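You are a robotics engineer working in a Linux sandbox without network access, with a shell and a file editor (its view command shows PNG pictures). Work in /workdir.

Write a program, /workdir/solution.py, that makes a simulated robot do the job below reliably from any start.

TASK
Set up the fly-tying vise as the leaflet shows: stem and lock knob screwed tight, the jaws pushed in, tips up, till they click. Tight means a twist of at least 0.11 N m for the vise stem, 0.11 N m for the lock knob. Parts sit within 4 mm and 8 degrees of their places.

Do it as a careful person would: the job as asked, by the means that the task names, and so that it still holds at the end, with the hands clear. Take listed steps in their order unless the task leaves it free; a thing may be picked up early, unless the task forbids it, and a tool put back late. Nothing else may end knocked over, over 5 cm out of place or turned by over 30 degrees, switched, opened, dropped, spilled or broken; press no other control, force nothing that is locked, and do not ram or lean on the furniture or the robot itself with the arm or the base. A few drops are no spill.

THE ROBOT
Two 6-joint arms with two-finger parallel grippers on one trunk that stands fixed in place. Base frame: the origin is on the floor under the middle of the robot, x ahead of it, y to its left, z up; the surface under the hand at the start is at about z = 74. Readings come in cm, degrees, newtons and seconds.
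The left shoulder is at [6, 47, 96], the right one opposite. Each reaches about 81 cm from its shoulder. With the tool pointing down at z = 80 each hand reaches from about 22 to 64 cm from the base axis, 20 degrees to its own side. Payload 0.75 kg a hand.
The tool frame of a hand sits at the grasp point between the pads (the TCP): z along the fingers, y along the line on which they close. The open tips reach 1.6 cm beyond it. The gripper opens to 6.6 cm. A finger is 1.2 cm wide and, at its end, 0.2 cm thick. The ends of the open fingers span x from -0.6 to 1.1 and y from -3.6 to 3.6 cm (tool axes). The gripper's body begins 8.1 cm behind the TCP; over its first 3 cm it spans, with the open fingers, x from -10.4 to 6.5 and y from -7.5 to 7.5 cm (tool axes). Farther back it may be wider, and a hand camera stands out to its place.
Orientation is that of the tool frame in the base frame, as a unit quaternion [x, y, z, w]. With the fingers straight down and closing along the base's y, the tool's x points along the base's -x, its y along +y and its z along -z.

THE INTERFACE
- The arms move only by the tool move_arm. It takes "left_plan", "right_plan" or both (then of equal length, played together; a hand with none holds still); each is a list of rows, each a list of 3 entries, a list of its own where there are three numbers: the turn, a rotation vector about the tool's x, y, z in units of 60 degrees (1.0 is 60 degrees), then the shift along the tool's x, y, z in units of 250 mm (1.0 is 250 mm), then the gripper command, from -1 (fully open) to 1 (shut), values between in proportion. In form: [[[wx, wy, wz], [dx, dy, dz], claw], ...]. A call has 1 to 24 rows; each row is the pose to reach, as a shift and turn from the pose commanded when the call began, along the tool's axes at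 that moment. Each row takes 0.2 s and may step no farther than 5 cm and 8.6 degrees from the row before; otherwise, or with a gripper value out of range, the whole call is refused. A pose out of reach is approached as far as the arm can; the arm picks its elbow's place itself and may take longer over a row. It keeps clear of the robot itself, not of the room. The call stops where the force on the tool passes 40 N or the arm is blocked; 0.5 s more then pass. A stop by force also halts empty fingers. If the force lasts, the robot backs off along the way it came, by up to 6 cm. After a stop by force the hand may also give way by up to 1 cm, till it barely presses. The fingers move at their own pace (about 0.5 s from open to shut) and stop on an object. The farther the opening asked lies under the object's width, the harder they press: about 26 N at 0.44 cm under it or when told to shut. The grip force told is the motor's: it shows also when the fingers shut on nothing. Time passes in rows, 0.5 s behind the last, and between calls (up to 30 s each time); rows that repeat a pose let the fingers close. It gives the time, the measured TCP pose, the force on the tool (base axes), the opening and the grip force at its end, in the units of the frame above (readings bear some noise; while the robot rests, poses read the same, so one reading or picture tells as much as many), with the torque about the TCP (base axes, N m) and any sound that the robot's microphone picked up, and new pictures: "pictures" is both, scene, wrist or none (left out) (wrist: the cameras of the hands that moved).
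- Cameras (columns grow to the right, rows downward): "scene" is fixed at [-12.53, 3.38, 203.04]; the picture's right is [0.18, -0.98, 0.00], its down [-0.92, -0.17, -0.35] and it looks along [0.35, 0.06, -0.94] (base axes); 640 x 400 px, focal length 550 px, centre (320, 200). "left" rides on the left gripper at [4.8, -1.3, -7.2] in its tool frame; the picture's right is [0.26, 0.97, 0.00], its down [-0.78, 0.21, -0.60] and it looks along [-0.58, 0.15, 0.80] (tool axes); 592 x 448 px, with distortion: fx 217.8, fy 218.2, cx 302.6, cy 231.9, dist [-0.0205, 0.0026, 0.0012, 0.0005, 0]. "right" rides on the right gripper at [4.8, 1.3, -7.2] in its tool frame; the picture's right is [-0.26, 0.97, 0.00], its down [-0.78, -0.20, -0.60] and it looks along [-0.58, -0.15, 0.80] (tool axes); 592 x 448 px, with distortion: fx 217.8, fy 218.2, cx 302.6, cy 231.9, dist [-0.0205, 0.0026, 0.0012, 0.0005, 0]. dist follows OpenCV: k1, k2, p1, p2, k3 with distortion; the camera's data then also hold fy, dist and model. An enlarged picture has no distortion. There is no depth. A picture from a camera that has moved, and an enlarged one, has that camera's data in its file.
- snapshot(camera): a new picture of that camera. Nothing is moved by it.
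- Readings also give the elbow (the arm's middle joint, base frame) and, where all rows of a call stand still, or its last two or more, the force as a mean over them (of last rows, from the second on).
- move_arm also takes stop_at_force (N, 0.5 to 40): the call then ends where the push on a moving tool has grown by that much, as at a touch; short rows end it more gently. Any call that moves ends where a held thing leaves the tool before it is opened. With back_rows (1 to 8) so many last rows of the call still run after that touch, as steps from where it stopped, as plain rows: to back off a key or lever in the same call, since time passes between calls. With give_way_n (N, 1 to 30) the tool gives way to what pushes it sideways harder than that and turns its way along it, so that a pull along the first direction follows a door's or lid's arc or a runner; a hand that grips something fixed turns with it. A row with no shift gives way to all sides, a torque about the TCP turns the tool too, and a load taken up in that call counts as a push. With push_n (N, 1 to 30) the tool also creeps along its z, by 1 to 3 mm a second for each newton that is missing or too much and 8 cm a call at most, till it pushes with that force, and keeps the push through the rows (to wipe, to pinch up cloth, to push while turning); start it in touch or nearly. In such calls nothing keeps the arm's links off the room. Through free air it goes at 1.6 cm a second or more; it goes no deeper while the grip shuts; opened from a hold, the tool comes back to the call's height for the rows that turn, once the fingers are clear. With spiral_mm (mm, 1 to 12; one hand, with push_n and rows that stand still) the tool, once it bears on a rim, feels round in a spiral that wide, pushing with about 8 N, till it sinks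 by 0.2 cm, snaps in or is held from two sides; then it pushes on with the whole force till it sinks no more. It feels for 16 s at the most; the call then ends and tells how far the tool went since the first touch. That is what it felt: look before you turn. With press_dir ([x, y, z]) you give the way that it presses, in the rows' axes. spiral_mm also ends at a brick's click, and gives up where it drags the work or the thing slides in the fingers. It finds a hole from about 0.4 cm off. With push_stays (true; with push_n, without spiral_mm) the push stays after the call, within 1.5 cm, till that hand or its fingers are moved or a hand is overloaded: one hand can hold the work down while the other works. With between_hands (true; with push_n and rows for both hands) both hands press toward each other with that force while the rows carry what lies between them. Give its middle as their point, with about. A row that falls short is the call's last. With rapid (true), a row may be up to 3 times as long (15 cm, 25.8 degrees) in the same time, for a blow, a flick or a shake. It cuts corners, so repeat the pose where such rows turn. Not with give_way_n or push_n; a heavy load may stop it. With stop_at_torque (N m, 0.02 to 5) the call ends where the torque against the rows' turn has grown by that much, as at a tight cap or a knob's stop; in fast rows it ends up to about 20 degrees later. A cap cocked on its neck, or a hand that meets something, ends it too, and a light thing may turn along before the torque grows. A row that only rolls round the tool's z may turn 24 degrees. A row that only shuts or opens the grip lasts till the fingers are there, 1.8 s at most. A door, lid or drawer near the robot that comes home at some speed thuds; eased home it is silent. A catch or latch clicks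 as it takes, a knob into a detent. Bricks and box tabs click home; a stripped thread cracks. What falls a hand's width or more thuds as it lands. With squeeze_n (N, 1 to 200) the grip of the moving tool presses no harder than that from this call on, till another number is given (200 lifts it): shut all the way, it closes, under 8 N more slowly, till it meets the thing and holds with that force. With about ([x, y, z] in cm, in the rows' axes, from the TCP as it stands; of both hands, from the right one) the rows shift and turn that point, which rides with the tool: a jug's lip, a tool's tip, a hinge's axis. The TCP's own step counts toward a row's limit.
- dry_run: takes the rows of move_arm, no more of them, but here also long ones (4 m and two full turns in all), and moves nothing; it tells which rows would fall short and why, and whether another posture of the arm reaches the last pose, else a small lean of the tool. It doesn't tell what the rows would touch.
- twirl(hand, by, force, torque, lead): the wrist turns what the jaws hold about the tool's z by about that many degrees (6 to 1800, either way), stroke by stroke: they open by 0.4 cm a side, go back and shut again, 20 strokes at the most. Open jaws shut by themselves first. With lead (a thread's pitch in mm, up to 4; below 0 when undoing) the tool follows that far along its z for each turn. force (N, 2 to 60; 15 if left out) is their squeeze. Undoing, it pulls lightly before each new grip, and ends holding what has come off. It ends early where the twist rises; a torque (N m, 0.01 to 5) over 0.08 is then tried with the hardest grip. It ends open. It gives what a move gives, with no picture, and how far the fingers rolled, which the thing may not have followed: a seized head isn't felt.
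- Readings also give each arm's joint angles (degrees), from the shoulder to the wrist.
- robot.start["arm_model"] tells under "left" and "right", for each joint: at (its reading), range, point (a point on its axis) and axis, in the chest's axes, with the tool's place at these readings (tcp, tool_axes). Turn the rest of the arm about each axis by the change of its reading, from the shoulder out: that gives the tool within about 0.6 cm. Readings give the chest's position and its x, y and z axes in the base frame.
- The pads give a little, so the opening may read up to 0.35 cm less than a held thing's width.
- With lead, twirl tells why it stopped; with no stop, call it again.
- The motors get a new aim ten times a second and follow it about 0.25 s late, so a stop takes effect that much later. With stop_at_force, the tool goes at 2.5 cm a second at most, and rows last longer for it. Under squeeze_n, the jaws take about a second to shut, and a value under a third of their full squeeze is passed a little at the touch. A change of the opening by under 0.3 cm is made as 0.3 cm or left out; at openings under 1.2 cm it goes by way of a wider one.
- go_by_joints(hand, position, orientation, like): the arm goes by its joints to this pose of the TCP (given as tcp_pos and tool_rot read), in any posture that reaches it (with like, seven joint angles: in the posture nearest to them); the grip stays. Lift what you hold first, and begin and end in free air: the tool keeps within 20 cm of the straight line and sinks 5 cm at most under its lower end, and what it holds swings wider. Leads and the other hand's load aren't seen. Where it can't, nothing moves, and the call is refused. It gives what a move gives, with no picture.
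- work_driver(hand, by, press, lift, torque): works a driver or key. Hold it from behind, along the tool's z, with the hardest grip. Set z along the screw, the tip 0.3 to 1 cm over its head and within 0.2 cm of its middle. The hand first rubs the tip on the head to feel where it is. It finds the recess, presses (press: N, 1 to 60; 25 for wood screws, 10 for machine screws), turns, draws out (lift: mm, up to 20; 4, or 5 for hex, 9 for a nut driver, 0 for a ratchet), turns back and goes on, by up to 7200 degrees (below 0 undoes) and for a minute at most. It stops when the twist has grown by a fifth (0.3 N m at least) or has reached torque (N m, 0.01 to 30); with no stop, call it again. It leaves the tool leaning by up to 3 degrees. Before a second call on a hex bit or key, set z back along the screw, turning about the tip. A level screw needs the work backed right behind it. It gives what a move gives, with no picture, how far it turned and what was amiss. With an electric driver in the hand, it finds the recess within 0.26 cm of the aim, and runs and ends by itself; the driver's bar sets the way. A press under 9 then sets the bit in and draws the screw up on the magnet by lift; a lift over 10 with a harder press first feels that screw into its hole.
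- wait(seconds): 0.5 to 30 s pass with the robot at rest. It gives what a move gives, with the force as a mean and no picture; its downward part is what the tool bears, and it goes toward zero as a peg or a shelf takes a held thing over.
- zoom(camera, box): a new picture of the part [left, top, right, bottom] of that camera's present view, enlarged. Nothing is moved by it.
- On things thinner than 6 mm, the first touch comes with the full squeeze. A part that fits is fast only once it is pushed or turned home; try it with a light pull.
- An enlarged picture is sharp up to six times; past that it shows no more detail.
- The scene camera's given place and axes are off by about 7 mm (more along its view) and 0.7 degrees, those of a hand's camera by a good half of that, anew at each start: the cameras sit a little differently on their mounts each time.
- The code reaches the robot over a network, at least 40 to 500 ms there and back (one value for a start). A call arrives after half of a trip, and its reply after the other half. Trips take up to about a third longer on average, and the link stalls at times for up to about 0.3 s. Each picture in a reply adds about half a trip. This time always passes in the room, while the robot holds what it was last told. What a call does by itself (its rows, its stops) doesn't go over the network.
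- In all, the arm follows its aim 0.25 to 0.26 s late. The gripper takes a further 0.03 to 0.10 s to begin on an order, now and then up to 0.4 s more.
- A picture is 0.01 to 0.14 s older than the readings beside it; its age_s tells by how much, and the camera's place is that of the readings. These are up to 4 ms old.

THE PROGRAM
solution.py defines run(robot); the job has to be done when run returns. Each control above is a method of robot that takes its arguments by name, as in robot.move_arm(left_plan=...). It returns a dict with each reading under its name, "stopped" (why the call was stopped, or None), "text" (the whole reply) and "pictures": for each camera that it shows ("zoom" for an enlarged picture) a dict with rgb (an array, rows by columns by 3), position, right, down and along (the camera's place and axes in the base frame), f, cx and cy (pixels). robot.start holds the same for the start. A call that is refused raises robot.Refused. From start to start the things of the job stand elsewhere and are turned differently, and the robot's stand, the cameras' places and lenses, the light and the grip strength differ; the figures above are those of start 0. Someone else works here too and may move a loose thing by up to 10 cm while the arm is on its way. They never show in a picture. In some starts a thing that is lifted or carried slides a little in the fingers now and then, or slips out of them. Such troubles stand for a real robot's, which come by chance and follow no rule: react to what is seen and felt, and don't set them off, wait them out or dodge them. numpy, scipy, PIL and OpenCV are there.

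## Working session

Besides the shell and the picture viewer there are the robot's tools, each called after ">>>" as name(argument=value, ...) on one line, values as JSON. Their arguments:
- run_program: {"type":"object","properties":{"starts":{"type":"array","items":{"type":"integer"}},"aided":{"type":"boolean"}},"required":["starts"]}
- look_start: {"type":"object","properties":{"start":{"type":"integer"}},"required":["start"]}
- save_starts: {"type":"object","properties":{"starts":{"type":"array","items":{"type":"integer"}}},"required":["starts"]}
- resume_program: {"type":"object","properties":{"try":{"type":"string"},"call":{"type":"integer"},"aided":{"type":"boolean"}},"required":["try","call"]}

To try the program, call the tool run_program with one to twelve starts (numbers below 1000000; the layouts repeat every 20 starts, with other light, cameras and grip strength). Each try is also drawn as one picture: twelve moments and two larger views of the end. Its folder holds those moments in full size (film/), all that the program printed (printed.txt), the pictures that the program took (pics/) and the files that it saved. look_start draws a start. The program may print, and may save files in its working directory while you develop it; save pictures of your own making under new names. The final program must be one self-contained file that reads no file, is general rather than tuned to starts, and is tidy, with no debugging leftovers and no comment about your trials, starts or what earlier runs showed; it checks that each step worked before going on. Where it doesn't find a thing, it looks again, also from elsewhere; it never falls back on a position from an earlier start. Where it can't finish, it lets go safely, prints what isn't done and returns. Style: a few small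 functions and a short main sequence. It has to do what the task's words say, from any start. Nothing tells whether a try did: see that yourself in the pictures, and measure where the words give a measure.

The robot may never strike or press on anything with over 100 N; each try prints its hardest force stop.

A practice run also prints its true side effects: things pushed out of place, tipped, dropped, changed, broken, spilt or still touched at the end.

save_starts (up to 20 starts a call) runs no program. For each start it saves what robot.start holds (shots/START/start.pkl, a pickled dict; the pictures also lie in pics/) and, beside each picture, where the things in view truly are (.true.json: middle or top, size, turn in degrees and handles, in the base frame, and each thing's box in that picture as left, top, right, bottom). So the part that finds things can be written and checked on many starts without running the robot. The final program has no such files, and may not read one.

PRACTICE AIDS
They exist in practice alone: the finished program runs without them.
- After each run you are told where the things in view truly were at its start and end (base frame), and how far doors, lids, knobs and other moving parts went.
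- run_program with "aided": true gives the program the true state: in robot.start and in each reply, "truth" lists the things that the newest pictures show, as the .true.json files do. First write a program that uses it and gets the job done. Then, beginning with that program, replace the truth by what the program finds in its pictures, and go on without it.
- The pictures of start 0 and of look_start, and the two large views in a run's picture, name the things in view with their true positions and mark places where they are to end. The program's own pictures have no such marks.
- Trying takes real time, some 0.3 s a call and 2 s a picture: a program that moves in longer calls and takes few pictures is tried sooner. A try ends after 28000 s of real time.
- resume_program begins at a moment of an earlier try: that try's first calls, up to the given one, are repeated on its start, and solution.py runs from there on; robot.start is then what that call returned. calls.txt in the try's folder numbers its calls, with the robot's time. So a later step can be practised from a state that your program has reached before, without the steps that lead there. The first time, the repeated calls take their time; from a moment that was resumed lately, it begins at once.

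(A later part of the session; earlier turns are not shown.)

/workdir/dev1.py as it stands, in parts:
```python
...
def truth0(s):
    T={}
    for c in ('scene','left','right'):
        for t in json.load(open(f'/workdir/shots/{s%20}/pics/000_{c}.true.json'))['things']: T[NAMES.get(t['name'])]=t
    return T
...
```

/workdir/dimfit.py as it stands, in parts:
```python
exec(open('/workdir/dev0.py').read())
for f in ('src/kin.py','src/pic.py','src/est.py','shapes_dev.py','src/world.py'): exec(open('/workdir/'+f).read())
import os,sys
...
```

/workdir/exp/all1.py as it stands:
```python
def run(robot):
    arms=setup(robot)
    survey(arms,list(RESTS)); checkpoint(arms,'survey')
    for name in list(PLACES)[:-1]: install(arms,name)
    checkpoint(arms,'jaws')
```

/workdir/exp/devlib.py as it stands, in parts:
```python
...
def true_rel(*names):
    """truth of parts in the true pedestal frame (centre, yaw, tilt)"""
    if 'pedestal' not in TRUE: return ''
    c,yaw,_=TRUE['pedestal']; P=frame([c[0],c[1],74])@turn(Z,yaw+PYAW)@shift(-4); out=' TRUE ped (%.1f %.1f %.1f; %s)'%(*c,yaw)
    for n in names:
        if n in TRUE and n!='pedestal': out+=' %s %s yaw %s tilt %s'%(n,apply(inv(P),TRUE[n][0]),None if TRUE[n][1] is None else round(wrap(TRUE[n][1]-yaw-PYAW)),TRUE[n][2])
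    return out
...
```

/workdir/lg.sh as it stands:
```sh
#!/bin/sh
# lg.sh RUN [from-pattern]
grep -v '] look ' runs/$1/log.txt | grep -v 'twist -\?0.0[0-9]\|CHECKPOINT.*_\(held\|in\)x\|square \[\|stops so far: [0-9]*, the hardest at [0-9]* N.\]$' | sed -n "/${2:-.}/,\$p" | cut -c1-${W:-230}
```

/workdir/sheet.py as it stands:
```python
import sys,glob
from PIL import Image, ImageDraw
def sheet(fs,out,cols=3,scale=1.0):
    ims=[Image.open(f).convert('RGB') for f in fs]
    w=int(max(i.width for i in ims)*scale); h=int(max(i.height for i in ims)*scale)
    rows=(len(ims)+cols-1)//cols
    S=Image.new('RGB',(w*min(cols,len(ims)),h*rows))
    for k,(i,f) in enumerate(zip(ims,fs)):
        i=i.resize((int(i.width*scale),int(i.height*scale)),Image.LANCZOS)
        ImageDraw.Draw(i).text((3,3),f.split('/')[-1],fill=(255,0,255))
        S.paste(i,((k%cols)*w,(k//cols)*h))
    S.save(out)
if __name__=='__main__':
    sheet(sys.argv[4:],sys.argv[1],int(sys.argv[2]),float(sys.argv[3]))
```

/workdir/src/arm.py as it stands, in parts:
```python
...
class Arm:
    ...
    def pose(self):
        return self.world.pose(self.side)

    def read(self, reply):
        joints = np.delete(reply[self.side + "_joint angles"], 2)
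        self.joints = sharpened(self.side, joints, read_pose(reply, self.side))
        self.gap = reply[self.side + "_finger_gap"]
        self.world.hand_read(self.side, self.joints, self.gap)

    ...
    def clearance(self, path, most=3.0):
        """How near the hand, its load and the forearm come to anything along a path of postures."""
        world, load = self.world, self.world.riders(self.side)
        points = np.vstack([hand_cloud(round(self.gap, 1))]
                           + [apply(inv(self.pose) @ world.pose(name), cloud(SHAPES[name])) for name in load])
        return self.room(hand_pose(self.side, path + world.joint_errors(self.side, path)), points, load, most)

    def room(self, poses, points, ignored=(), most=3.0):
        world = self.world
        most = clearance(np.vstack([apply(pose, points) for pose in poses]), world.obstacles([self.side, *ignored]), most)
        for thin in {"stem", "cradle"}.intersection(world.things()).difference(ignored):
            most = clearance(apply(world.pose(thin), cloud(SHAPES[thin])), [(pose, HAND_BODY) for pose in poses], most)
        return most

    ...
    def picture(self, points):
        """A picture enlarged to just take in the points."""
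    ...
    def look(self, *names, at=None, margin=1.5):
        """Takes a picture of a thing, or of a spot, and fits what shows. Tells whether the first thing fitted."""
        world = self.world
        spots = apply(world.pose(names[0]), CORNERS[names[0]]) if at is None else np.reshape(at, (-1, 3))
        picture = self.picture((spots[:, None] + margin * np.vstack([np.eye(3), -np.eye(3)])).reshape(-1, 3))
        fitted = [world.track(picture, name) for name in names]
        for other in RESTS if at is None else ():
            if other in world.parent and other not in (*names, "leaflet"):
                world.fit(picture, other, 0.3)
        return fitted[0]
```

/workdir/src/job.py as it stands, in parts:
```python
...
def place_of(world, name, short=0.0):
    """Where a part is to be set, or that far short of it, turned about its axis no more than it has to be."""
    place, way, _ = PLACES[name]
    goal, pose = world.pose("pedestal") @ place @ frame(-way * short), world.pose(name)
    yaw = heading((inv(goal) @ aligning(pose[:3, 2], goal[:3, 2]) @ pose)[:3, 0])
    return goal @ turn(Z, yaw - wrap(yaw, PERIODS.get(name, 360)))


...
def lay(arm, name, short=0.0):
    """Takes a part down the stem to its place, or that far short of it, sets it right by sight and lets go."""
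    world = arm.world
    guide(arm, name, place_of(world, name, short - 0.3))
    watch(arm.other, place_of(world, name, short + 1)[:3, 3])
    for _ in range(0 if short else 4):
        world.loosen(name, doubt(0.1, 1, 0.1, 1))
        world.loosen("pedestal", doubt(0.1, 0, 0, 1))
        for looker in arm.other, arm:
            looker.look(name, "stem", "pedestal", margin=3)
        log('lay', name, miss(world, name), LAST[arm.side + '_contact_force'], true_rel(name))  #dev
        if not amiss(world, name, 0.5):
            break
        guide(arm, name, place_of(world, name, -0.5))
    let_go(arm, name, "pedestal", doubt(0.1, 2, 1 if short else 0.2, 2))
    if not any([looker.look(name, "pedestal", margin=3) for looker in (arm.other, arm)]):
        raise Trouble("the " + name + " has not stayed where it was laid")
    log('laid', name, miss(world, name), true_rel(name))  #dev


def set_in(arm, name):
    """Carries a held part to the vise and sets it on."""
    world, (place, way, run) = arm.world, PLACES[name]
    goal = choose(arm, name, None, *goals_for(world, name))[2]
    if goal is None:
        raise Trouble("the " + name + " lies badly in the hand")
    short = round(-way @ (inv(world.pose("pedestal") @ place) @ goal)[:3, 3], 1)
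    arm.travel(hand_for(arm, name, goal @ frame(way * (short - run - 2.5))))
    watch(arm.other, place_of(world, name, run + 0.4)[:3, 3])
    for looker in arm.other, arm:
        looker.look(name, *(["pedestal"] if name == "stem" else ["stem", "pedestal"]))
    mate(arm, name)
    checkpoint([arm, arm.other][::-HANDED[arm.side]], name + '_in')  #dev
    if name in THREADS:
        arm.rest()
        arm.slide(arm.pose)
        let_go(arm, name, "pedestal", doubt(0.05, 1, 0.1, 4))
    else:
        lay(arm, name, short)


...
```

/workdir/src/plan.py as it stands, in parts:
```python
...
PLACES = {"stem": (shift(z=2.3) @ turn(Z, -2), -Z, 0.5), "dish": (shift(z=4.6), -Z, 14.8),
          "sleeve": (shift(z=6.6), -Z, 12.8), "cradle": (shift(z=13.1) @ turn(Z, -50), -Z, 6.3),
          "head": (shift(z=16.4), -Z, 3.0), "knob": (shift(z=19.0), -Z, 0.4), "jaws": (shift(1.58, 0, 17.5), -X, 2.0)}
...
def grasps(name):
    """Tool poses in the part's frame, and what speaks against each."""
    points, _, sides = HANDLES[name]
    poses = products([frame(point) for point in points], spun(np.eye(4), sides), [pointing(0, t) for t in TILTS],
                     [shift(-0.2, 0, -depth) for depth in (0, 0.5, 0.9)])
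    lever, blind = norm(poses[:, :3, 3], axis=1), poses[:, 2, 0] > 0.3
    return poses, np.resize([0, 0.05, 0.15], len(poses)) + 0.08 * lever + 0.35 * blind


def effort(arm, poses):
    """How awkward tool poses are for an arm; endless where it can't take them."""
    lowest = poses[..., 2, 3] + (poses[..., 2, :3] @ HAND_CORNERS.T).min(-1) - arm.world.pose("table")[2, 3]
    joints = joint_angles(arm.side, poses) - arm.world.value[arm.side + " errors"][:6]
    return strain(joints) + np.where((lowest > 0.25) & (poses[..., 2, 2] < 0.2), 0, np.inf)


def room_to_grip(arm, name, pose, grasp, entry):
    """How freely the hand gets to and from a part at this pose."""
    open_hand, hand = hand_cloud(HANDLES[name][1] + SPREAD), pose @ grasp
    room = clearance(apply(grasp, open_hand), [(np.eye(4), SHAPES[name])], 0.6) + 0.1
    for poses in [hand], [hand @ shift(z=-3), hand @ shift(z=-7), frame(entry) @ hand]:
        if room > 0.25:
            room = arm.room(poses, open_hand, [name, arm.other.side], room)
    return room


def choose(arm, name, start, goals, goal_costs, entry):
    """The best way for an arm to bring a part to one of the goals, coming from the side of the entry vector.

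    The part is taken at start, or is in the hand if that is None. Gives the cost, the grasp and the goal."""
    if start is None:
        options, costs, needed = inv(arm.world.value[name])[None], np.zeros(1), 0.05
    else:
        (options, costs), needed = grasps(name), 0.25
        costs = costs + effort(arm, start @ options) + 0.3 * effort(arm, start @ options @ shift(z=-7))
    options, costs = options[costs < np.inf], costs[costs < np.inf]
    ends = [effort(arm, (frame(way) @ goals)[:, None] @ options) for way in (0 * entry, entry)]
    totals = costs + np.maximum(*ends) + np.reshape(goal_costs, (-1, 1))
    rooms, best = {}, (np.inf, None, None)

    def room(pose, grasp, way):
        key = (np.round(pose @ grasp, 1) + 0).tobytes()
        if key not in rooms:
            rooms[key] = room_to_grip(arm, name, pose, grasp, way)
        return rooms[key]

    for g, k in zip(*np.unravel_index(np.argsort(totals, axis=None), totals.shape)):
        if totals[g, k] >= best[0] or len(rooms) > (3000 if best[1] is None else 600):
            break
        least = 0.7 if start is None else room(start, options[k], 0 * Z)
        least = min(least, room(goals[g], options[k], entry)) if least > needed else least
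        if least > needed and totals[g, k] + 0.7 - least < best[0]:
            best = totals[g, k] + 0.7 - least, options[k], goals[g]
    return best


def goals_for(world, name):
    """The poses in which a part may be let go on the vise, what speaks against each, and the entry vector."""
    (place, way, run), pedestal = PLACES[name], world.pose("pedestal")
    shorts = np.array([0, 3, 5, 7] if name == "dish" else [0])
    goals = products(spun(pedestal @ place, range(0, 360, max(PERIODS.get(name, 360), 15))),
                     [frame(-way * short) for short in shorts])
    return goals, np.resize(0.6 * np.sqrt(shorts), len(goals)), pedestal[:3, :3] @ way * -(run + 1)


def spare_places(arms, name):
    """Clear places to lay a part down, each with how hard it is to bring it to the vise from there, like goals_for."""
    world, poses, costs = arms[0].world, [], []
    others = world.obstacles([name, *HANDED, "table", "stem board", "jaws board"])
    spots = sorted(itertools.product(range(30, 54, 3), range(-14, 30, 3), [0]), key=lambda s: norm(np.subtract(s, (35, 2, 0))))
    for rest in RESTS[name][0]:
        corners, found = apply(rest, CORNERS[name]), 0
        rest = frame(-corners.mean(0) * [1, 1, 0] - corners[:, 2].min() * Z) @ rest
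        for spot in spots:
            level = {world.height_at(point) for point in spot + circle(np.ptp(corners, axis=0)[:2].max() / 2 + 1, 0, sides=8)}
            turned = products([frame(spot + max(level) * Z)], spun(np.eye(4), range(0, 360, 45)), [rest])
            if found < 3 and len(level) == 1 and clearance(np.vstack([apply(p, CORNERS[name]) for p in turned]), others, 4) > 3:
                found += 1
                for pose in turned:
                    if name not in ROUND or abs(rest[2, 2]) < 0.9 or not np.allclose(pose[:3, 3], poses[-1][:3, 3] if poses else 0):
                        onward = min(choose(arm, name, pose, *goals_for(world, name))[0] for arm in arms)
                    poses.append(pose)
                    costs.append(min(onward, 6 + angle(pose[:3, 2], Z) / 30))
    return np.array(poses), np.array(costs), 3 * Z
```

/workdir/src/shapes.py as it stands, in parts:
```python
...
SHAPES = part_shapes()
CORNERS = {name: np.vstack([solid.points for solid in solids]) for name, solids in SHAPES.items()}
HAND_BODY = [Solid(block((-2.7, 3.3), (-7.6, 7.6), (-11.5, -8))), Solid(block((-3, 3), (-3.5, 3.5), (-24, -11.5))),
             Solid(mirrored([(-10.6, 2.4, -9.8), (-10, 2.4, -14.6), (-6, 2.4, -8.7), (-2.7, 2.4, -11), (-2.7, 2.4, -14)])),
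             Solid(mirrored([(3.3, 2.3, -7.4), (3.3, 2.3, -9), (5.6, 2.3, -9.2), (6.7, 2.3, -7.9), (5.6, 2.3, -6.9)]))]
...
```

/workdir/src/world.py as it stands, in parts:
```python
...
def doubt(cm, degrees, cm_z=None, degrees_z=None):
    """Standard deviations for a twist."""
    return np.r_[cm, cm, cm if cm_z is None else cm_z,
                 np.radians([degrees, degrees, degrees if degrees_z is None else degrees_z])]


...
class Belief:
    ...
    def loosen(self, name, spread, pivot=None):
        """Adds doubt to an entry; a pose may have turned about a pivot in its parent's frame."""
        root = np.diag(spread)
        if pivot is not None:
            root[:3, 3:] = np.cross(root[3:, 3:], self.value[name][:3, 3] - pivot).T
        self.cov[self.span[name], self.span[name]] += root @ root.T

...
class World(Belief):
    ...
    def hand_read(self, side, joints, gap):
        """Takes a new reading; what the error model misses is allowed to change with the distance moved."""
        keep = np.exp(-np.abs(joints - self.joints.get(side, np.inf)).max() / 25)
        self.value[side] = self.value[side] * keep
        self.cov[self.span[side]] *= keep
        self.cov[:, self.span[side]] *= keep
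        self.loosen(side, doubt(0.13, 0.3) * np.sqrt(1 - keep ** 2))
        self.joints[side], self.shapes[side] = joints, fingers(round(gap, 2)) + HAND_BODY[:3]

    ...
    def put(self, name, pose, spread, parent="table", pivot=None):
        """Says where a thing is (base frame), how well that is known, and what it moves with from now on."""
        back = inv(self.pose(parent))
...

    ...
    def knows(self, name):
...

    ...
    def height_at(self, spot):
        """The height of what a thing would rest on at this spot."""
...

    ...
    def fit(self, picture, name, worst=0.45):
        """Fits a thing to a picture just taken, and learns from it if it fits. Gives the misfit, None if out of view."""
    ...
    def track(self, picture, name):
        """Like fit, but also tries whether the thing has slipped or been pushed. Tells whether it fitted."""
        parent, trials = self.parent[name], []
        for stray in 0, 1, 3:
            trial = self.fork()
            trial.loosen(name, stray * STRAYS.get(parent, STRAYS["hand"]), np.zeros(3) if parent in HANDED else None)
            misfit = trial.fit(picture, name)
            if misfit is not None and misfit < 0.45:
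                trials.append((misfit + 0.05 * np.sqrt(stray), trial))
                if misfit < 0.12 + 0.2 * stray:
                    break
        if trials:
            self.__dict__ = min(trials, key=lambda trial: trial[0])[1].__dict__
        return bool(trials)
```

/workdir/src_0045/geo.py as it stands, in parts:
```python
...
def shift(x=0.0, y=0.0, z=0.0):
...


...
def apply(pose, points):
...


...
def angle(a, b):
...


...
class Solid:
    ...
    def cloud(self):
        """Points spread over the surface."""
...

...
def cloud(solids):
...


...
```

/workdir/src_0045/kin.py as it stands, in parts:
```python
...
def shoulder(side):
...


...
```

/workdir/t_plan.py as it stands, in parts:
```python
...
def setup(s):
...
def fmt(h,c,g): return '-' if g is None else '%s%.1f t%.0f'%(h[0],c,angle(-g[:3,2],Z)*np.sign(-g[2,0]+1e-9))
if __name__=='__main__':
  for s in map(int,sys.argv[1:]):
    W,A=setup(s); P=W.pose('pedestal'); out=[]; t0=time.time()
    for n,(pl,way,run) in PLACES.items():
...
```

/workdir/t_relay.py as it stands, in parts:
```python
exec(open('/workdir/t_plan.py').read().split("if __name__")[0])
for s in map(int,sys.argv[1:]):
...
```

```bash
cd /workdir && cat > /tmp/d.py <<'EOF'
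exec(open('/workdir/t_plan.py').read().split("if __name__")[0])
for s,n in ((0,'sleeve'),(4,'sleeve'),(4,'knob'),(5,'knob'),(16,'knob'),(10,'knob'),(0,'knob')):
    W,A=setup(s); t=truth0(s)[n]; print(s,n,t['centre'],t['yaw'],t['tilt'],'floor',W.height_at(np.array(t['centre'])))
    for m in list(PLACES)[:list(PLACES).index(n)]: W.put(m,W.pose('pedestal')@PLACES[m][0],doubt(.1,1))
    for a in A.values():
        o,c=grasps(n); e=c+effort(a,W.pose(n)@o)+.3*effort(a,W.pose(n)@o@shift(z=-7)); k=np.argsort(e)[:min(400,np.isfinite(e).sum())]
        r=np.array([room_to_grip(a,n,W.pose(n),o[i],0*Z) for i in k]); print('  ',a.side,np.isfinite(e).sum(),'room max',r.max(initial=-9).round(2),(r>.25).sum(), 'dist %.0f'%norm((W.pose(n)[:3,3]-shoulder(a.side))[:2]))
EOF
export OMP_NUM_THREADS=1 OPENBLAS_NUM_THREADS=1; timeout 500 python3 /tmp/d.py;  python3 sheet.py v/a.png 3 0.7 runs/022_start19/L029*.jpg runs/022_start19/L033*.jpg runs/022_start19/L034*.jpg runs/022_start19/L036*.jpg runs/022_start19/L037*.jpg runs/022_start19/L044*.jpg
```

```text
0 sleeve [45.4, 0.1, 74.9] 92.0 90 floor 74.0
   left 161 room max -0.57 0 dist 64
   right 73 room max -0.57 0 dist 59
4 sleeve [32.1, -6.3, 74.9] -92.0 90 floor 74.0
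   left 84 room max -0.57 0 dist 57
   right 393 room max -0.57 0 dist 51
4 knob [39.0, -24.5, 75.0] 75.0 31 floor 74.0
   left 0 room max -9.0 0 dist 79
   right 229 room max 0.03 0 dist 40
5 knob [41.1, -19.5, 74.9] 84.0 10 floor 74.0
   left 0 room max -9.0 0 dist 75
   right 166 room max 0.08 0 dist 44
16 knob [49.8, 0.8, 74.7] -19.0 0 floor 74.0
   left 0 room max -9.0 0 dist 64
   right 0 room max -9.0 0 dist 65
10 knob [36.4, -15.4, 75.5] -55.0 0 floor 74.8
   left 40 room max 0.23 0 dist 69
   right 492 room max 0.32 50 dist 44
0 knob [37.4, -19.4, 74.7] 163.0 0 floor 74.0
   left 0 room max -9.0 0 dist 73
   right 23 room max 0.25 23 dist 42
```

View /workdir/v/a.png

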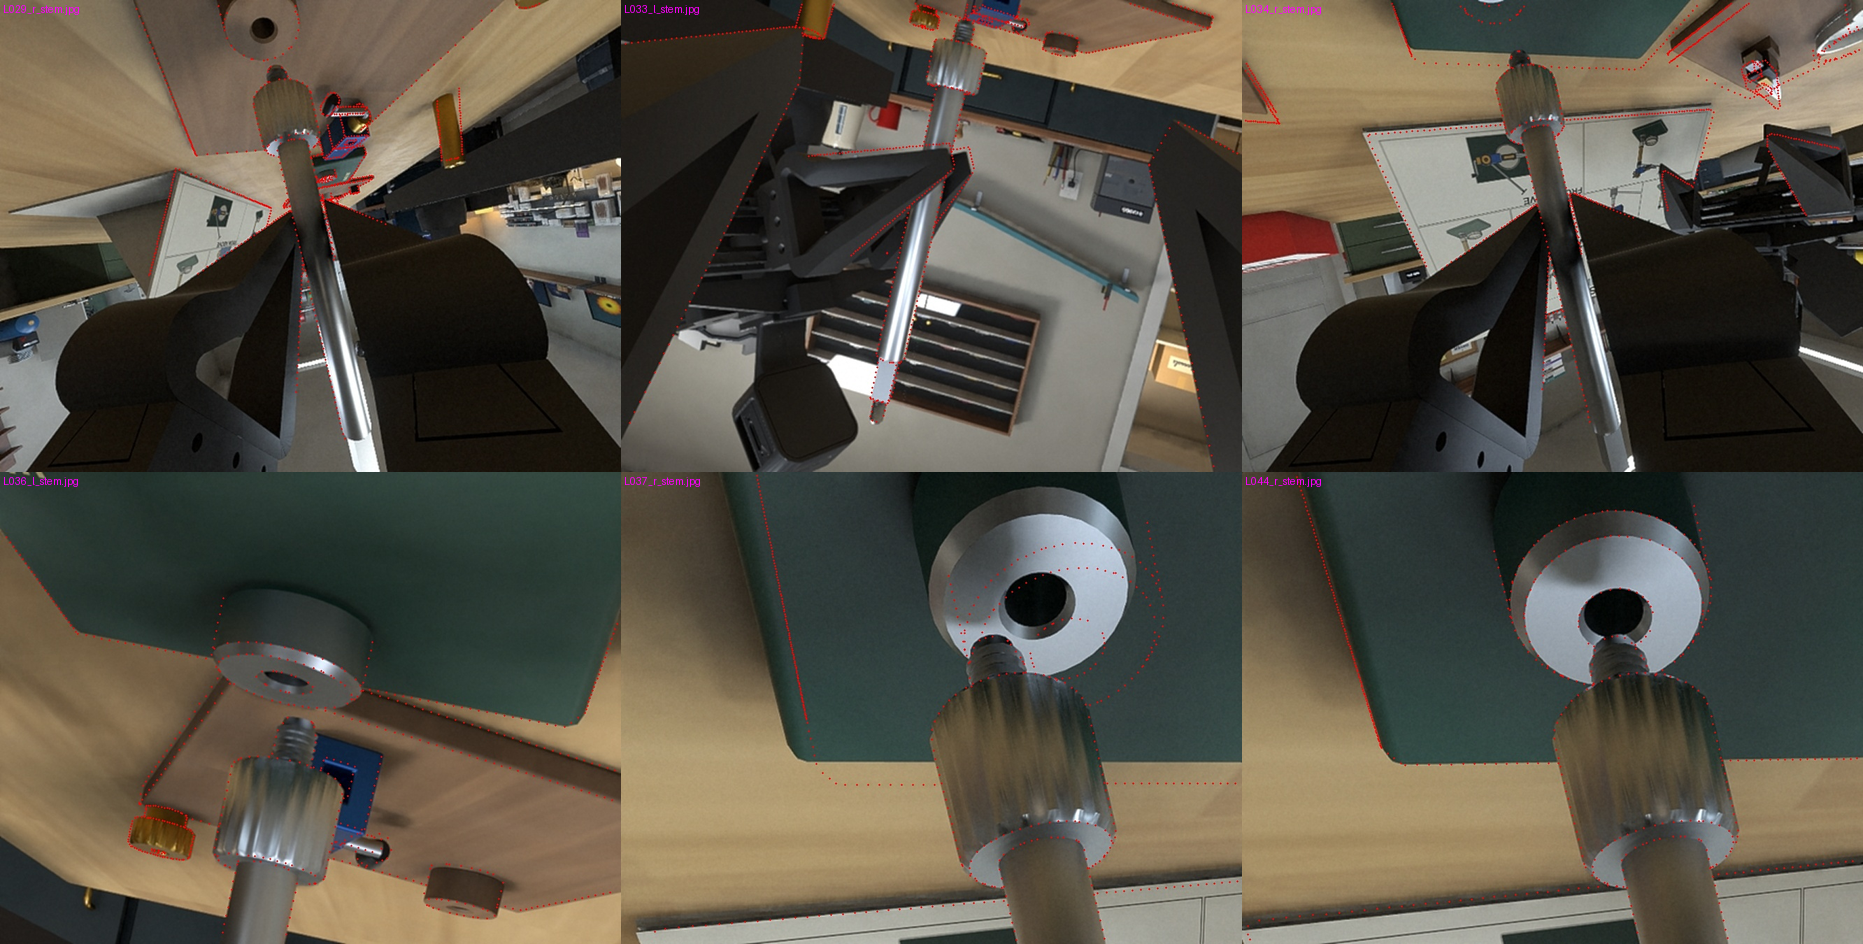

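```bash
cd /workdir && python3 - <<'EOF'
p='src/world.py'; s=open(p).read()
s=s.replace("""            misfit = trial.fit(picture, name)
            if misfit is not None""","""            trial.loosen(picture.side, stray * doubt(0.25, 0.4) * (parent != picture.side))
            misfit = trial.fit(picture, name)
            if misfit is not None""")
s=s.replace("self.loosen(side, doubt(0.13, 0.3) * np.sqrt","self.loosen(side, doubt(0.2, 0.4) * np.sqrt")
open(p,'w').write(s)
p='src/arm.py'; s=open(p).read()
s=s.replace("""        spots = apply(world.pose(names[0]), CORNERS[names[0]]) if at is None else np.reshape(at, (-1, 3))
""","""        spots = np.vstack([apply(world.pose(name), CORNERS[name]) for name in names]) if at is None else at[None]
""")
s=s.replace("""            most = clearance(apply(world.pose(thin), cloud(SHAPES[thin])), [(pose, HAND_BODY) for pose in poses], most)
""","""            rods = apply(world.pose(thin), cloud(SHAPES[thin]))
            most = clearance(rods, [(pose, HAND_BODY) for pose in poses], most + 0.4) - 0.4
""")
s=s.replace("""            if other in world.parent and other not in (*names, "leaflet"):""","""            if world.knows(other) and other not in (*names, "leaflet"):""")
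open(p,'w').write(s)
p='src/plan.py'; s=open(p).read()
s=s.replace("for depth in (0, 0.5, 0.9)])","for depth in (0, 0.5, 0.9, 1.15)])").replace("[0, 0.05, 0.15]","[0, 0.05, 0.15, 0.5]")
s=s.replace("        if room > 0.25:\n","        if room > 0:\n")
s=s.replace("np.zeros(1), 0.05","np.zeros(1), -0.15").replace("grasps(name), 0.25","grasps(name), 0")
s=s.replace("""        if least > needed and totals[g, k] + 0.7 - least < best[0]:
            best = totals[g, k] + 0.7 - least, options[k], goals[g]
""","""        cost = totals[g, k] + 0.7 - least + 12 * max(0, 0.25 - least)
        if least > needed and cost < best[0]:
            best = cost, options[k], goals[g]
""")
s=s.replace("[0, 3, 5, 7] if","[0, 4, 6, 8] if")
s=s.replace("costs.append(min(onward, 6 + angle(pose[:3, 2], Z) / 30))","costs.append(min(onward, 6) + angle(pose[:3, 2], Z) / 60)")
open(p,'w').write(s)
p='src/job.py'; s=open(p).read()
s=s.replace("place_of(world, name, short - 0.3))","place_of(world, name, short or -0.3))")
s=s.replace("""        looker.look(name, *(["pedestal"] if name == "stem" else ["stem", "pedestal"]))""","""        looker.look(*dict.fromkeys([name, "stem", "pedestal"]))""")
s=s.replace("""looker.look(name, "stem", "pedestal", margin=3)""","""looker.look(name, "pedestal")""").replace("""looker.look(name, "pedestal", margin=3)""","""looker.look(name, "pedestal")""")
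open(p,'w').write(s)
EOF
export OMP_NUM_THREADS=1 OPENBLAS_NUM_THREADS=1; timeout 500 python3 t_relay.py 4 5 16 | grep -v sleeve; python3 build.py dev exp/all1.py 1800
```

```text
4 knob direct 1.4 0.5s
5 knob direct 3.5 0.2s
16 knob 72 [1.4 1.4 1.3 1.3 1.3 1.3 9.  9.  9.  9.  9.  9.  3.5 2.9 2.6 2.5 2.5 2.4]
    - None 0.1 11.7 0.1
    r3.7 t24 [33.  4. 74.] 0.1 11.7 0.3
```

>>> run_program(starts=[1,19], aided=true)

```text
start 1: the program ran to its end; ended at 717 s after 523 calls; force stops 0; side effects: none; picture: runs/023_start1/film.png
truly, at the start (base frame, cm): vise pedestal middle [40.5, 14.0, 75.4], turned -98.0 degrees; clippings dish middle [37.4, 36.7, 75.8], turned 117.0 degrees; spacer sleeve middle [34.5, 0.9, 77.2], turned -72.0 degrees; bobbin cradle middle [52.6, 26.3, 76.1], turned 100.0 degrees; rotary head middle [37.0, -6.9, 75.9], turned 77.0 degrees; vise stem middle [44.5, -14.8, 83.8], turned -88.0 degrees; lock knob middle [45.1, -1.4, 75.5], turned -99.0 degrees; vise jaws middle [44.2, 41.6, 77.2], turned 77.0 degrees; vise stem board middle [40.3, -9.9, 75.0], turned -88.0 degrees; vise jaws board middle [38.1, 41.6, 74.9], turned -84.0 degrees; leaflet middle [66.6, 13.6, 87.3], turned -90.0 degrees
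truly, at the end (base frame, cm): vise pedestal middle [37.8, 9.5, 75.4], turned -95.0 degrees; clippings dish middle [36.4, 9.1, 79.6], turned -75.0 degrees; spacer sleeve middle [37.4, 5.5, 83.9], turned -168.0 degrees; bobbin cradle middle [39.6, 11.3, 89.3], turned -111.0 degrees; rotary head middle [38.8, 5.3, 91.4], turned 111.0 degrees; vise stem middle [37.4, 5.6, 84.6], turned 4.0 degrees; lock knob middle [37.4, 5.6, 93.3], turned -98.0 degrees; vise jaws middle [44.2, 41.6, 77.2], turned 76.0 degrees; vise stem board middle [40.3, -10.0, 75.0], turned -88.0 degrees; leaflet middle [66.6, 13.6, 87.3], turned -90.0 degrees; vise jaws board middle [38.1, 41.6, 74.9], turned -84.0 degrees
TROUBLE the grip on the knob missed
TROUBLE the left arm was stopped: stopped in row 10 (right hand): the arm was blocked; the commanded pose is now the measured one
wall 818 cpu 113

start 19: the program ran to its end; ended at 200 s after 110 calls; force stops 0; side effects: none; picture: runs/023_start19/film.png
truly, at the start (base frame, cm): vise pedestal middle [41.1, 16.8, 75.4], turned -89.0 degrees; clippings dish middle [40.3, 41.9, 75.8], turned -105.0 degrees; spacer sleeve middle [29.8, 1.6, 77.2], turned 3.0 degrees; bobbin cradle middle [34.1, 41.8, 77.2], turned -105.0 degrees; rotary head middle [41.2, -1.5, 75.9], turned 59.0 degrees; vise stem middle [45.1, -11.6, 83.8], turned -110.0 degrees; lock knob middle [33.5, -11.4, 75.5], turned -157.0 degrees; vise jaws middle [45.7, 38.0, 77.2], turned 66.0 degrees; vise stem board middle [43.0, -5.5, 75.0], turned -110.0 degrees; vise jaws board middle [40.0, 40.1, 74.9], turned -105.0 degrees; leaflet middle [65.9, 25.0, 87.3], turned -88.0 degrees
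truly, at the end (base frame, cm): vise pedestal middle [40.7, 16.0, 75.4], turned -92.0 degrees; clippings dish middle [40.3, 41.9, 75.8], turned -105.0 degrees; spacer sleeve middle [29.8, 1.6, 77.2], turned 3.0 degrees; bobbin cradle middle [34.1, 41.8, 77.2], turned -105.0 degrees; rotary head middle [41.1, -1.5, 75.9], turned 70.0 degrees; vise stem middle [40.5, 12.1, 84.6], turned -166.0 degrees; lock knob middle [33.4, -11.4, 75.5], turned -157.0 degrees; vise jaws middle [45.7, 38.0, 77.2], turned 66.0 degrees; vise stem board middle [43.0, -5.6, 75.0], turned -110.0 degrees; leaflet middle [65.9, 25.0, 87.3], turned -88.0 degrees; vise jaws board middle [40.0, 40.1, 74.9], turned -105.0 degrees
Traceback (most recent call last):
  File "solution.py", line 1670, in run
    try: _run(Logged(robot))
         ~~~~^^^^^^^^^^^^^^^
  File "solution.py", line 1663, in run
    for name in list(PLACES)[:-1]: install(arms,name)
                                   ~~~~~~~^^^^^^^^^^^
  File "solution.py", line 1583, in install
    if advance(arms, name):
       ~~~~~~~^^^^^^^^^^^^
  File "solution.py", line 1559, in advance
    fetch(arms, name)
    ~~~~~^^^^^^^^^^^^
  File "solution.py", line 1290, in fetch
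    arm = take(arms, name, *places)
  File "solution.py", line 1270, in take
    plans = [(*choose(arm, name, pose, goals, costs, entry), arm, pose) for arm in arms for pose in ends]
               ~~~~~~^^^^^^^^^^^^^^^^^^^^^^^^^^^^^^^^^^^^^^
  File "solution.py", line 1099, in choose
    ends = [effort(arm, (frame(way) @ goals)[:, None] @ options) for way in (0 * entry, entry)]
                         ~~~~~~~~~~~^~~~~~~
ValueError: matmul: Input operand 1 has a mismatch in its core dimension 0, with gufunc signature (n?,k),(k,m?)->(n?,m?) (size 0 is different from 4)
wall 152 cpu 27
```

```bash
cd /workdir; W=200 ./lg.sh 023_start1 'peck stem' | grep -v 'guide\|CHECKPOINT' | sed 's/TRUE ped/T/'; ./lg.sh 023_start19 'peck stem' | grep -v CHECKP| sed 's/TRUE ped/T/'
```

```text
[41 64s] peck stem [-0.31  0.32  0.27  0.21  0.    0.53] sunk -1.00 trim [0. 0. 0.] [-2.1, -4.1, 8.8]  T (40.4 14.0 75.4; -98.0) stem [-0.04  0.04 11.1 ] yaw -92 tilt 0
[49 74s] peck stem [ 0.2   0.07  0.45  0.07 -0.41  0.06] sunk 0.05 trim [ 0.08 -0.08  0.  ] [-3.0, -3.0, 2.0]  T (40.4 13.8 75.4; -99.0) stem [ 0.37 -0.07 11.6 ] yaw -92 tilt 1
[52 77s] peck stem [ 0.83 -0.3   0.44  0.38 -0.51  0.48] sunk -1.00 trim [ 0.08 -0.08  0.  ] [-0.4, -0.9, 2.4]  T (40.4 13.8 75.4; -99.0) stem [ 0.81 -0.3  11.6 ] yaw -91 tilt 0
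[58 84s] peck stem [-0.27  0.46  0.58  0.08 -0.47  0.33] sunk -1.00 trim [-0.02 -0.    0.  ] [-1.8, -2.2, 2.1]  T (40.4 13.8 75.4; -99.0) stem [-0.01  0.38 11.6 ] yaw -92 tilt 0
[64 91s] peck stem [-0.25  0.06  0.11 -0.13 -0.43  1.21] sunk 0.39 trim [ 0.05 -0.1   0.  ] [-4.0, -8.1, 7.9]  T (40.4 13.8 75.4; -99.0) stem [ 0.04  0.08 11.1 ] yaw -92 tilt 0
[82 120s] straddle [-0.06 -0.01 -0.08  0.07 -0.06  0.01] [-0.   -0.03 -0.07 -0.2   0.06  0.8 ]  T (40.4 13.8 75.4; -99.0) stem [ 0.04  0.08 11.1 ] yaw -92 tilt 0
[136 186s] turn 1438 twist 0.19 idle 0.02 lag -1.0 gap 0.73 z 92.68
[141 188s] tight stem hand yaw 5.2 [-0.01 -0.01  1.69  0.   -0.01  3.98]  T (40.4 13.8 75.4; -99.0) stem [ 0.04  0.08 10.6 ] yaw -86 tilt 0
[141 188s] plan dish left 1.72 [ 0.89 -0.24  1.72] tilt -42
[149 202s] grip dish 2.05 [-0.32 -0.12  1.74]
[162 222s] peck dish [ 0.13  0.23 13.65  0.44 -0.36 -0.1 ] sunk 1.15 trim [0. 0. 0.] [0.4, 0.3, 0.1]  T (40.4 13.8 75.4; -99.0) dish [ 3.85  0.28 19.3 ] yaw -180 tilt 1
[169 235s] laid dish [-0.05  0.   -0.1   0.06  2.83  2.04]  T (40.4 13.8 75.4; -99.0) dish [3.77 0.17 5.5 ] yaw -178 tilt 2
[169 235s] plan sleeve left 0.74 [0.16 0.04 4.11] tilt 34
[177 251s] grip sleeve 1.68 [2.32 0.1  3.26]
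[189 269s] peck sleeve [-0.29  0.27 11.73  0.03 -0.03  0.23] sunk 1.07 trim [0. 0. 0.] [1.0, 0.7, 2.1]  T (40.4 13.8 75.4; -99.0) sleeve [ 0.1  -0.31 21.6 ] yaw 95 tilt 0
[194 279s] lay sleeve [-0.06 -0.01 -0.2  -0.23 -0.34 -0.4 ] [-2.3, 0.8, 4.0]  T (40.4 13.8 75.4; -99.0) sleeve [-0.04 -0.03  9.9 ] yaw 90 tilt 0
[198 284s] laid sleeve [-0.07  0.01 -0.06  0.03 -0.51  0.16]  T (40.4 13.8 75.4; -99.0) sleeve [ 0.05 -0.02  9.9 ] yaw 90 tilt 0
[198 284s] plan cradle left 1.31 [0.17 0.1  2.15] tilt 0
[207 299s] grip cradle 2.08 [0.18 0.1  1.85]
[220 318s] peck cradle [-0.1  -0.02  5.11  0.55 -0.19  1.11] sunk 1.19 trim [0. 0. 0.] [-0.9, 2.0, 0.5]  T (40.4 13.8 75.4; -99.0) cradle [ 4.06 -4.24 20.7 ] yaw 133 tilt 0
[224 324s] lay cradle [-0.07 -0.03  0.04 -0.37 -0.09  2.42] [-0.5, 1.1, 9.1]  T (40.4 13.8 75.4; -99.0) cradle [ 4.08 -4.34 15.6 ] yaw 132 tilt 1
[227 328s] lay cradle [-0.08 -0.06  0.07 -1.12  0.44  0.3 ] [-2.9, 3.9, 10.2]  T (40.4 13.8 75.4; -99.0) cradle [ 3.91 -4.57 15.6 ] yaw 130 tilt 1
[231 333s] laid cradle [-0.04  0.01  0.01 -0.77  2.12  0.12]  T (40.4 13.8 75.4; -99.0) cradle [ 3.91 -4.57 15.3 ] yaw 130 tilt 2
[231 333s] plan head left 1.65 [ 0.59 -0.    2.23] tilt 24
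[240 350s] grip head 2.34 [ 0.67 -0.03  2.23]
[252 366s] peck head [-0.01 -0.22  1.98 -0.14 -0.09  0.7 ] sunk 1.02 trim [0. 0. 0.] [-0.1, 0.2, 0.1]  T (40.4 13.8 75.4; -99.0) head [-0.34 -1.4  19.4 ] yaw 174 tilt 89
[256 371s] lay head [-0.01 -0.09  1.8  -0.33 -2.04  0.76] [-7.9, 7.5, 22.1]  T (40.4 13.8 75.4; -99.0) head [-0.53 -1.43 19.3 ] yaw 169 tilt 87
[259 375s] lay head [-0.02 -0.1   1.71 -1.05 -4.28 -0.09] [-8.9, 9.7, 25.1]  T (40.2 13.7 75.5; -98.0) head [-0.61 -1.66 19.3 ] yaw 167 tilt 86
[262 380s] lay head [ 0.   -0.09  1.8  -1.28 -4.24 -3.19] [-9.0, 9.5, 23.3]  T (39.7 13.3 75.5; -93.0) head [-0.73 -1.55 19.3 ] yaw 169 tilt 84
[265 385s] lay head [-0.1  -0.05  1.8  -0.17 -4.05 -5.96] [-9.7, 8.8, 23.7]  T (39.1 12.9 75.6; -88.0) head [-1.05 -1.42 19.3 ] yaw 173 tilt 84
[270 393s] laid head [-0.05  0.63 -0.02  0.98  1.42 10.3 ]  T (38.3 12.2 75.4; -80.0) head [-0.29 -1.28 17.4 ] yaw -12 tilt 90
[270 393s] plan head left 0.23 [0.1  0.   1.14] tilt 12
[278 407s] grip head 2.34 [0.03 0.08 1.02]
[283 413s] lay head [-0.04  0.01 -0.06  0.    0.55  1.46] [-5.6, 5.6, 2.2]  T (38.3 12.1 75.4; -80.0) head [-0.3  -1.37 17.4 ] yaw 132 tilt 90
[287 418s] laid head [ 0.04 -0.05 -0.12  0.74  1.19  2.13]  T (38.3 12.1 75.4; -80.0) head [-0.3  -1.37 17.4 ] yaw -12 tilt 90
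[287 418s] plan knob right 1.70 [-0.46 -0.12  2.07] tilt 34
[298 438s] grip knob 2.28 [ 0.99 -0.15  2.  ]
[310 454s] peck knob [ 0.07  0.28  0.36  0.1  -0.89  0.41] sunk 0.04 trim [0. 0. 0.] [-0.5, -0.5, 8.8]  T (38.3 12.1 75.4; -80.0) knob [ 0.27  0.15 20.2 ] yaw -159 tilt 1
[313 458s] peck knob [ 0.08  0.3   0.36 -1.37  0.77 -0.23] sunk 0.04 trim [0. 0. 0.] [-1.5, -0.4, 12.2]  T (38.3 12.1 75.4; -80.0) knob [ 0.35  0.03 20.1 ] yaw -159 tilt 1
[319 465s] peck knob [-0.01  0.03  0.03  0.07 -0.06  0.19] sunk 0.37 trim [-0.02 -0.08  0.  ] [-0.1, 0.0, 6.0]  T (38.3 12.1 75.4; -80.0) knob [ 0.04 -0.01 19.9 ] yaw -158 tilt 0
[337 495s] straddle [-0.12  0.32 -0.43  0.68  0.82  0.15] [-0.02 -0.1  -0.53 -0.39  0.14  0.4 ]  T (38.3 12.1 75.4; -80.0) knob [ 0.04 -0.01 19.9 ] yaw -158 tilt 0
[343 500s] TROUBLE the grip on the knob missed
[356 517s] discover jaws [-0.02, -0.03, 0.0, -0.19, 0.13, 0.0] ('table', array([45.41, 37.93, 75.72,  0.21, -0.69, 96.62])) {'jaws': ([44.2, 41.6, 77.2], 76.0, 90)}
[356 517s] discover knob [-0.02, -0.05, -0.15, -0.1, -0.15, -0.09, -0.08, -0.04] ('pedestal', array([ 39.46,   8.31,  92.96,  -0.  ,  -0.  , 100.25])) {'knob': ([39.0, 8.2, 93.9], -51.0, 0)}
[376 539s] discover knob [0.36, -0.25, -0.06, -1.17, -0.15, -0.18, -0.23, -1.41] ('pedestal', array([39.43,  8.33, 93.02,  1.32, -1.47, 98.28])) {'knob': ([39.0, 8.2, 93.9], -51.0, 0)}
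[386 554s] straddle [ 0.08 -0.09  0.    0.09  0.17  0.19] [-0.02 -0.02 -0.07 -1.23 -0.87 -0.06]  T (38.2 12.1 75.4; -80.0) knob [ 0.02 -0.11 19.9 ] yaw -151 tilt 0
[395 565s]    ! move_arm stopped in row 10 (right hand): the arm was blocked; the commanded pose is now the measured one ['stops so far: 1', 'stopped in row 10 (right hand): the arm was blocked; the c
[395 565s] TROUBLE the left arm was stopped: stopped in row 10 (right hand): the arm was blocked; the commanded pose is now the measured one
[396 566s]    ! move_arm None ['stops so far: 1']
[397 567s]    ! move_arm None ['stops so far: 1']
[398 568s]    ! move_arm None ['stops so far: 1']
[399 569s]    ! move_arm None ['stops so far: 1']
[400 570s]    ! move_arm None ['stops so far: 1']
[401 571s]    ! move_arm None ['stops so far: 1']
[402 574s]    ! move_arm None ['stops so far: 1']
[403 575s]    ! move_arm None ['stops so far: 1']
[405 576s]    ! move_arm None ['stops so far: 1']
[407 579s]    ! move_arm None ['stops so far: 1']
[408 582s]    ! move_arm None ['stops so far: 1']
[409 582s] discover pedestal [0.49, -0.03, -0.12, -0.03, 0.25, -0.11] ('table', array([38.06,  5.92, 73.99,  0.  , -0.  , 83.44])) {'pedestal': ([38.2, 9.8, 75.4], -97.0, 0)}
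[409 582s] discover knob [0.46, -0.0, -0.17, -0.35, -0.04, -0.12, -0.04, -0.05] ('pedestal', array([38.09,  5.97, 92.94,  0.15, -0.91, 83.59])) {'knob': ([37.7, 5.8, 93.9], -72.0, 0)}
[410 586s]    ! move_arm None ['stops so far: 1']
[412 587s]    ! move_arm None ['stops so far: 1']
[413 590s]    ! move_arm None ['stops so far: 1']
[415 592s]    ! move_arm None ['stops so far: 1']
[416 593s]    ! move_arm None ['stops so far: 1']
[417 595s]    ! move_arm None ['stops so far: 1']
[418 597s]    ! move_arm None ['stops so far: 1']
[420 599s]    ! move_arm None ['stops so far: 1']
[420 599s] straddle [ 0.06 -0.05 -0.11 -0.25 -0.12 -0.35] [ 0.02  0.   -0.04 -0.51 -0.11  0.48]  T (38.2 9.8 75.4; -97.0) knob [-0.03  0.01 19.9 ] yaw -155 tilt 0
[421 600s]    ! move_arm None ['stops so far: 1']
[422 601s]    ! move_arm None ['stops so far: 1']
[423 602s]    ! move_arm None ['stops so far: 1']
[424 602s]    ! move_arm None ['stops so far: 1']
[425 603s]    ! move_arm None ['stops so far: 1']
[426 604s]    ! move_arm None ['stops so far: 1']
[427 606s]    ! move_arm None ['stops so far: 1']
[428 608s]    ! move_arm None ['stops so far: 1']
[429 611s]    ! move_arm None ['stops so far: 1']
[430 612s]    ! move_arm None ['stops so far: 1']
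[431 613s]    ! move_arm None ['stops so far: 1']
[432 616s]    ! move_arm None ['stops so far: 1']
[433 617s]    ! move_arm None ['stops so far: 1']
[434 620s]    ! move_arm None ['stops so far: 1']
[435 621s]    ! move_arm None ['stops so far: 1']
[436 622s]    ! move_arm None ['stops so far: 1']
[437 625s]    ! move_arm None ['stops so far: 1']
[438 626s]    ! move_arm None ['stops so far: 1']
[439 629s]    ! move_arm None ['stops so far: 1']
[440 630s]    ! move_arm None ['stops so far: 1']
[441 631s]    ! move_arm None ['stops so far: 1']
[442 632s]    ! move_arm None ['stops so far: 1']
[443 633s]    ! move_arm None ['stops so far: 1']
[444 634s]    ! move_arm None ['stops so far: 1']
[445 635s]    ! move_arm None ['stops so far: 1']
[446 636s]    ! move_arm None ['stops so far: 1']
[447 637s]    ! move_arm None ['stops so far: 1']
[448 638s]    ! move_arm None ['stops so far: 1']
[449 641s]    ! move_arm None ['stops so far: 1']
[450 642s]    ! move_arm None ['stops so far: 1']
[451 643s]    ! move_arm None ['stops so far: 1']
[452 644s]    ! move_arm None ['stops so far: 1']
[453 645s]    ! move_arm None ['stops so far: 1']
[454 646s]    ! move_arm None ['stops so far: 1']
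[455 646s]    ! move_arm None ['stops so far: 1']
[456 647s]    ! move_arm None ['stops so far: 1']
[457 648s]    ! move_arm None ['stops so far: 1']
[458 649s]    ! move_arm None ['stops so far: 1']
[459 650s]    ! move_arm None ['stops so far: 1']
[460 651s]    ! move_arm None ['stops so far: 1']
[461 652s]    ! move_arm None ['stops so far: 1']
[462 654s]    ! move_arm None ['stops so far: 1']
[463 657s]    ! move_arm None ['stops so far: 1']
[464 657s]    ! move_arm None ['stops so far: 1']
[465 658s]    ! move_arm None ['stops so far: 1']
[466 659s]    ! move_arm None ['stops so far: 1']
[467 660s]    ! move_arm None ['stops so far: 1']
[468 661s]    ! move_arm None ['stops so far: 1']
[469 662s]    ! move_arm None ['stops so far: 1']
[470 663s]    ! move_arm None ['stops so far: 1']
[471 664s]    ! move_arm None ['stops so far: 1']
[472 665s]    ! move_arm None ['stops so far: 1']
[473 666s]    ! move_arm None ['stops so far: 1']
[474 667s]    ! move_arm None ['stops so far: 1']
[475 668s]    ! move_arm None ['stops so far: 1']
[476 671s]    ! move_arm None ['stops so far: 1']
[477 672s]    ! move_arm None ['stops so far: 1']
[478 673s]    ! move_arm None ['stops so far: 1']
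[479 674s]    ! move_arm None ['stops so far: 1']
[480 675s]    ! move_arm None ['stops so far: 1']
[481 676s]    ! move_arm None ['stops so far: 1']
[482 676s]    ! move_arm None ['stops so far: 1']
[483 677s]    ! move_arm None ['stops so far: 1']
[484 678s]    ! move_arm None ['stops so far: 1']
[485 679s]    ! move_arm None ['stops so far: 1']
[486 680s]    ! move_arm None ['stops so far: 1']
[487 681s]    ! move_arm None ['stops so far: 1']
[488 682s]    ! move_arm None ['stops so far: 1']
[489 685s]    ! move_arm None ['stops so far: 1']
[490 686s]    ! move_arm None ['stops so far: 1']
[491 687s]    ! move_arm None ['stops so far: 1']
[492 688s]    ! move_arm None ['stops so far: 1']
[493 689s]    ! move_arm None ['stops so far: 1']
[494 690s]    ! move_arm None ['stops so far: 1']
[495 690s]    ! move_arm None ['stops so far: 1']
[496 691s]    ! move_arm None ['stops so far: 1']
[497 692s]    ! move_arm None ['stops so far: 1']
[498 693s]    ! move_arm None ['stops so far: 1']
[499 694s]    ! move_arm None ['stops so far: 1']
[500 695s]    ! move_arm None ['stops so far: 1']
[501 696s]    ! move_arm None ['stops so far: 1']
[502 696s]    ! move_arm None ['stops so far: 1']
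[503 697s]    ! move_arm None ['stops so far: 1']
[504 698s]    ! move_arm None ['stops so far: 1']
[505 699s]    ! move_arm None ['stops so far: 1']
[506 700s]    ! move_arm None ['stops so far: 1']
[507 701s]    ! move_arm None ['stops so far: 1']
[508 704s]    ! move_arm None ['stops so far: 1']
[509 705s]    ! move_arm None ['stops so far: 1']
[510 706s]    ! move_arm None ['stops so far: 1']
[511 707s]    ! move_arm None ['stops so far: 1']
[512 708s]    ! move_arm None ['stops so far: 1']
[513 709s]    ! move_arm None ['stops so far: 1']
[514 710s]    ! move_arm None ['stops so far: 1']
[514 710s] turn 2171 twist 0.10 idle 0.02 lag -0.9 gap 2.28 z 94.83
[515 711s]    ! move_arm None ['stops so far: 1']
[515 711s] turn 2177 twist 0.12 idle 0.02 lag -0.7 gap 2.28 z 94.86
[516 711s]    ! move_arm None ['stops so far: 1']
[516 711s] turn 2183 twist 0.12 idle 0.02 lag -0.9 gap 2.28 z 94.86
[517 712s]    ! move_arm None ['stops so far: 1']
[517 712s] turn 2189 twist 0.18 idle 0.02 lag -1.0 gap 2.28 z 94.83
[518 713s]    ! move_arm None ['stops so far: 1']
[518 713s] turn 2195 twist 0.14 idle 0.02 lag -0.8 gap 2.28 z 94.83
[519 714s]    ! move_arm None ['stops so far: 1']
[520 715s]    ! move_arm None ['stops so far: 1']
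[521 716s]    ! move_arm None ['stops so far: 1']
[523 716s] tight knob hand yaw -31.7 [ -0.     0.    18.23  -0.25  -0.04 -32.7 ]  T (37.8 9.5 75.4; -95.0) knob [ 0.08  0.06 19.3 ] yaw 177 tilt 0
[40 79s] peck stem [ 0.   -0.    0.03  0.29  0.13 -0.36] sunk 0.47 trim [0. 0. 0.] [-0.2, -2.9, 1.2]  T (41.1 16.7 75.4; -89.0) stem [-0.   -0.03 11.1 ] yaw 95 tilt 0
[57 115s] straddle [-0.16  0.08 -0.09  0.18  0.35 -0.01] [-0.    0.01  0.02  0.05 -0.16  7.1 ]  T (41.1 16.7 75.4; -89.0) stem [-0.   -0.03 11.1 ] yaw 95 tilt 0
[97 184s] turn 1291 twist 0.10 idle 0.04 lag -0.6 gap 0.70 z 92.84
[104 193s] turn 1429 twist 0.15 idle 0.04 lag -0.7 gap 0.70 z 92.75
[105 194s] turn 1435 twist 0.21 idle 0.04 lag -1.0 gap 0.70 z 92.75
[110 198s] tight stem hand yaw 14.5 [-0.01  0.    1.75  0.02  0.02 16.36]  T (40.7 16.0 75.4; -92.0) stem [ 0.1   0.06 10.6 ] yaw 106 tilt 0
```

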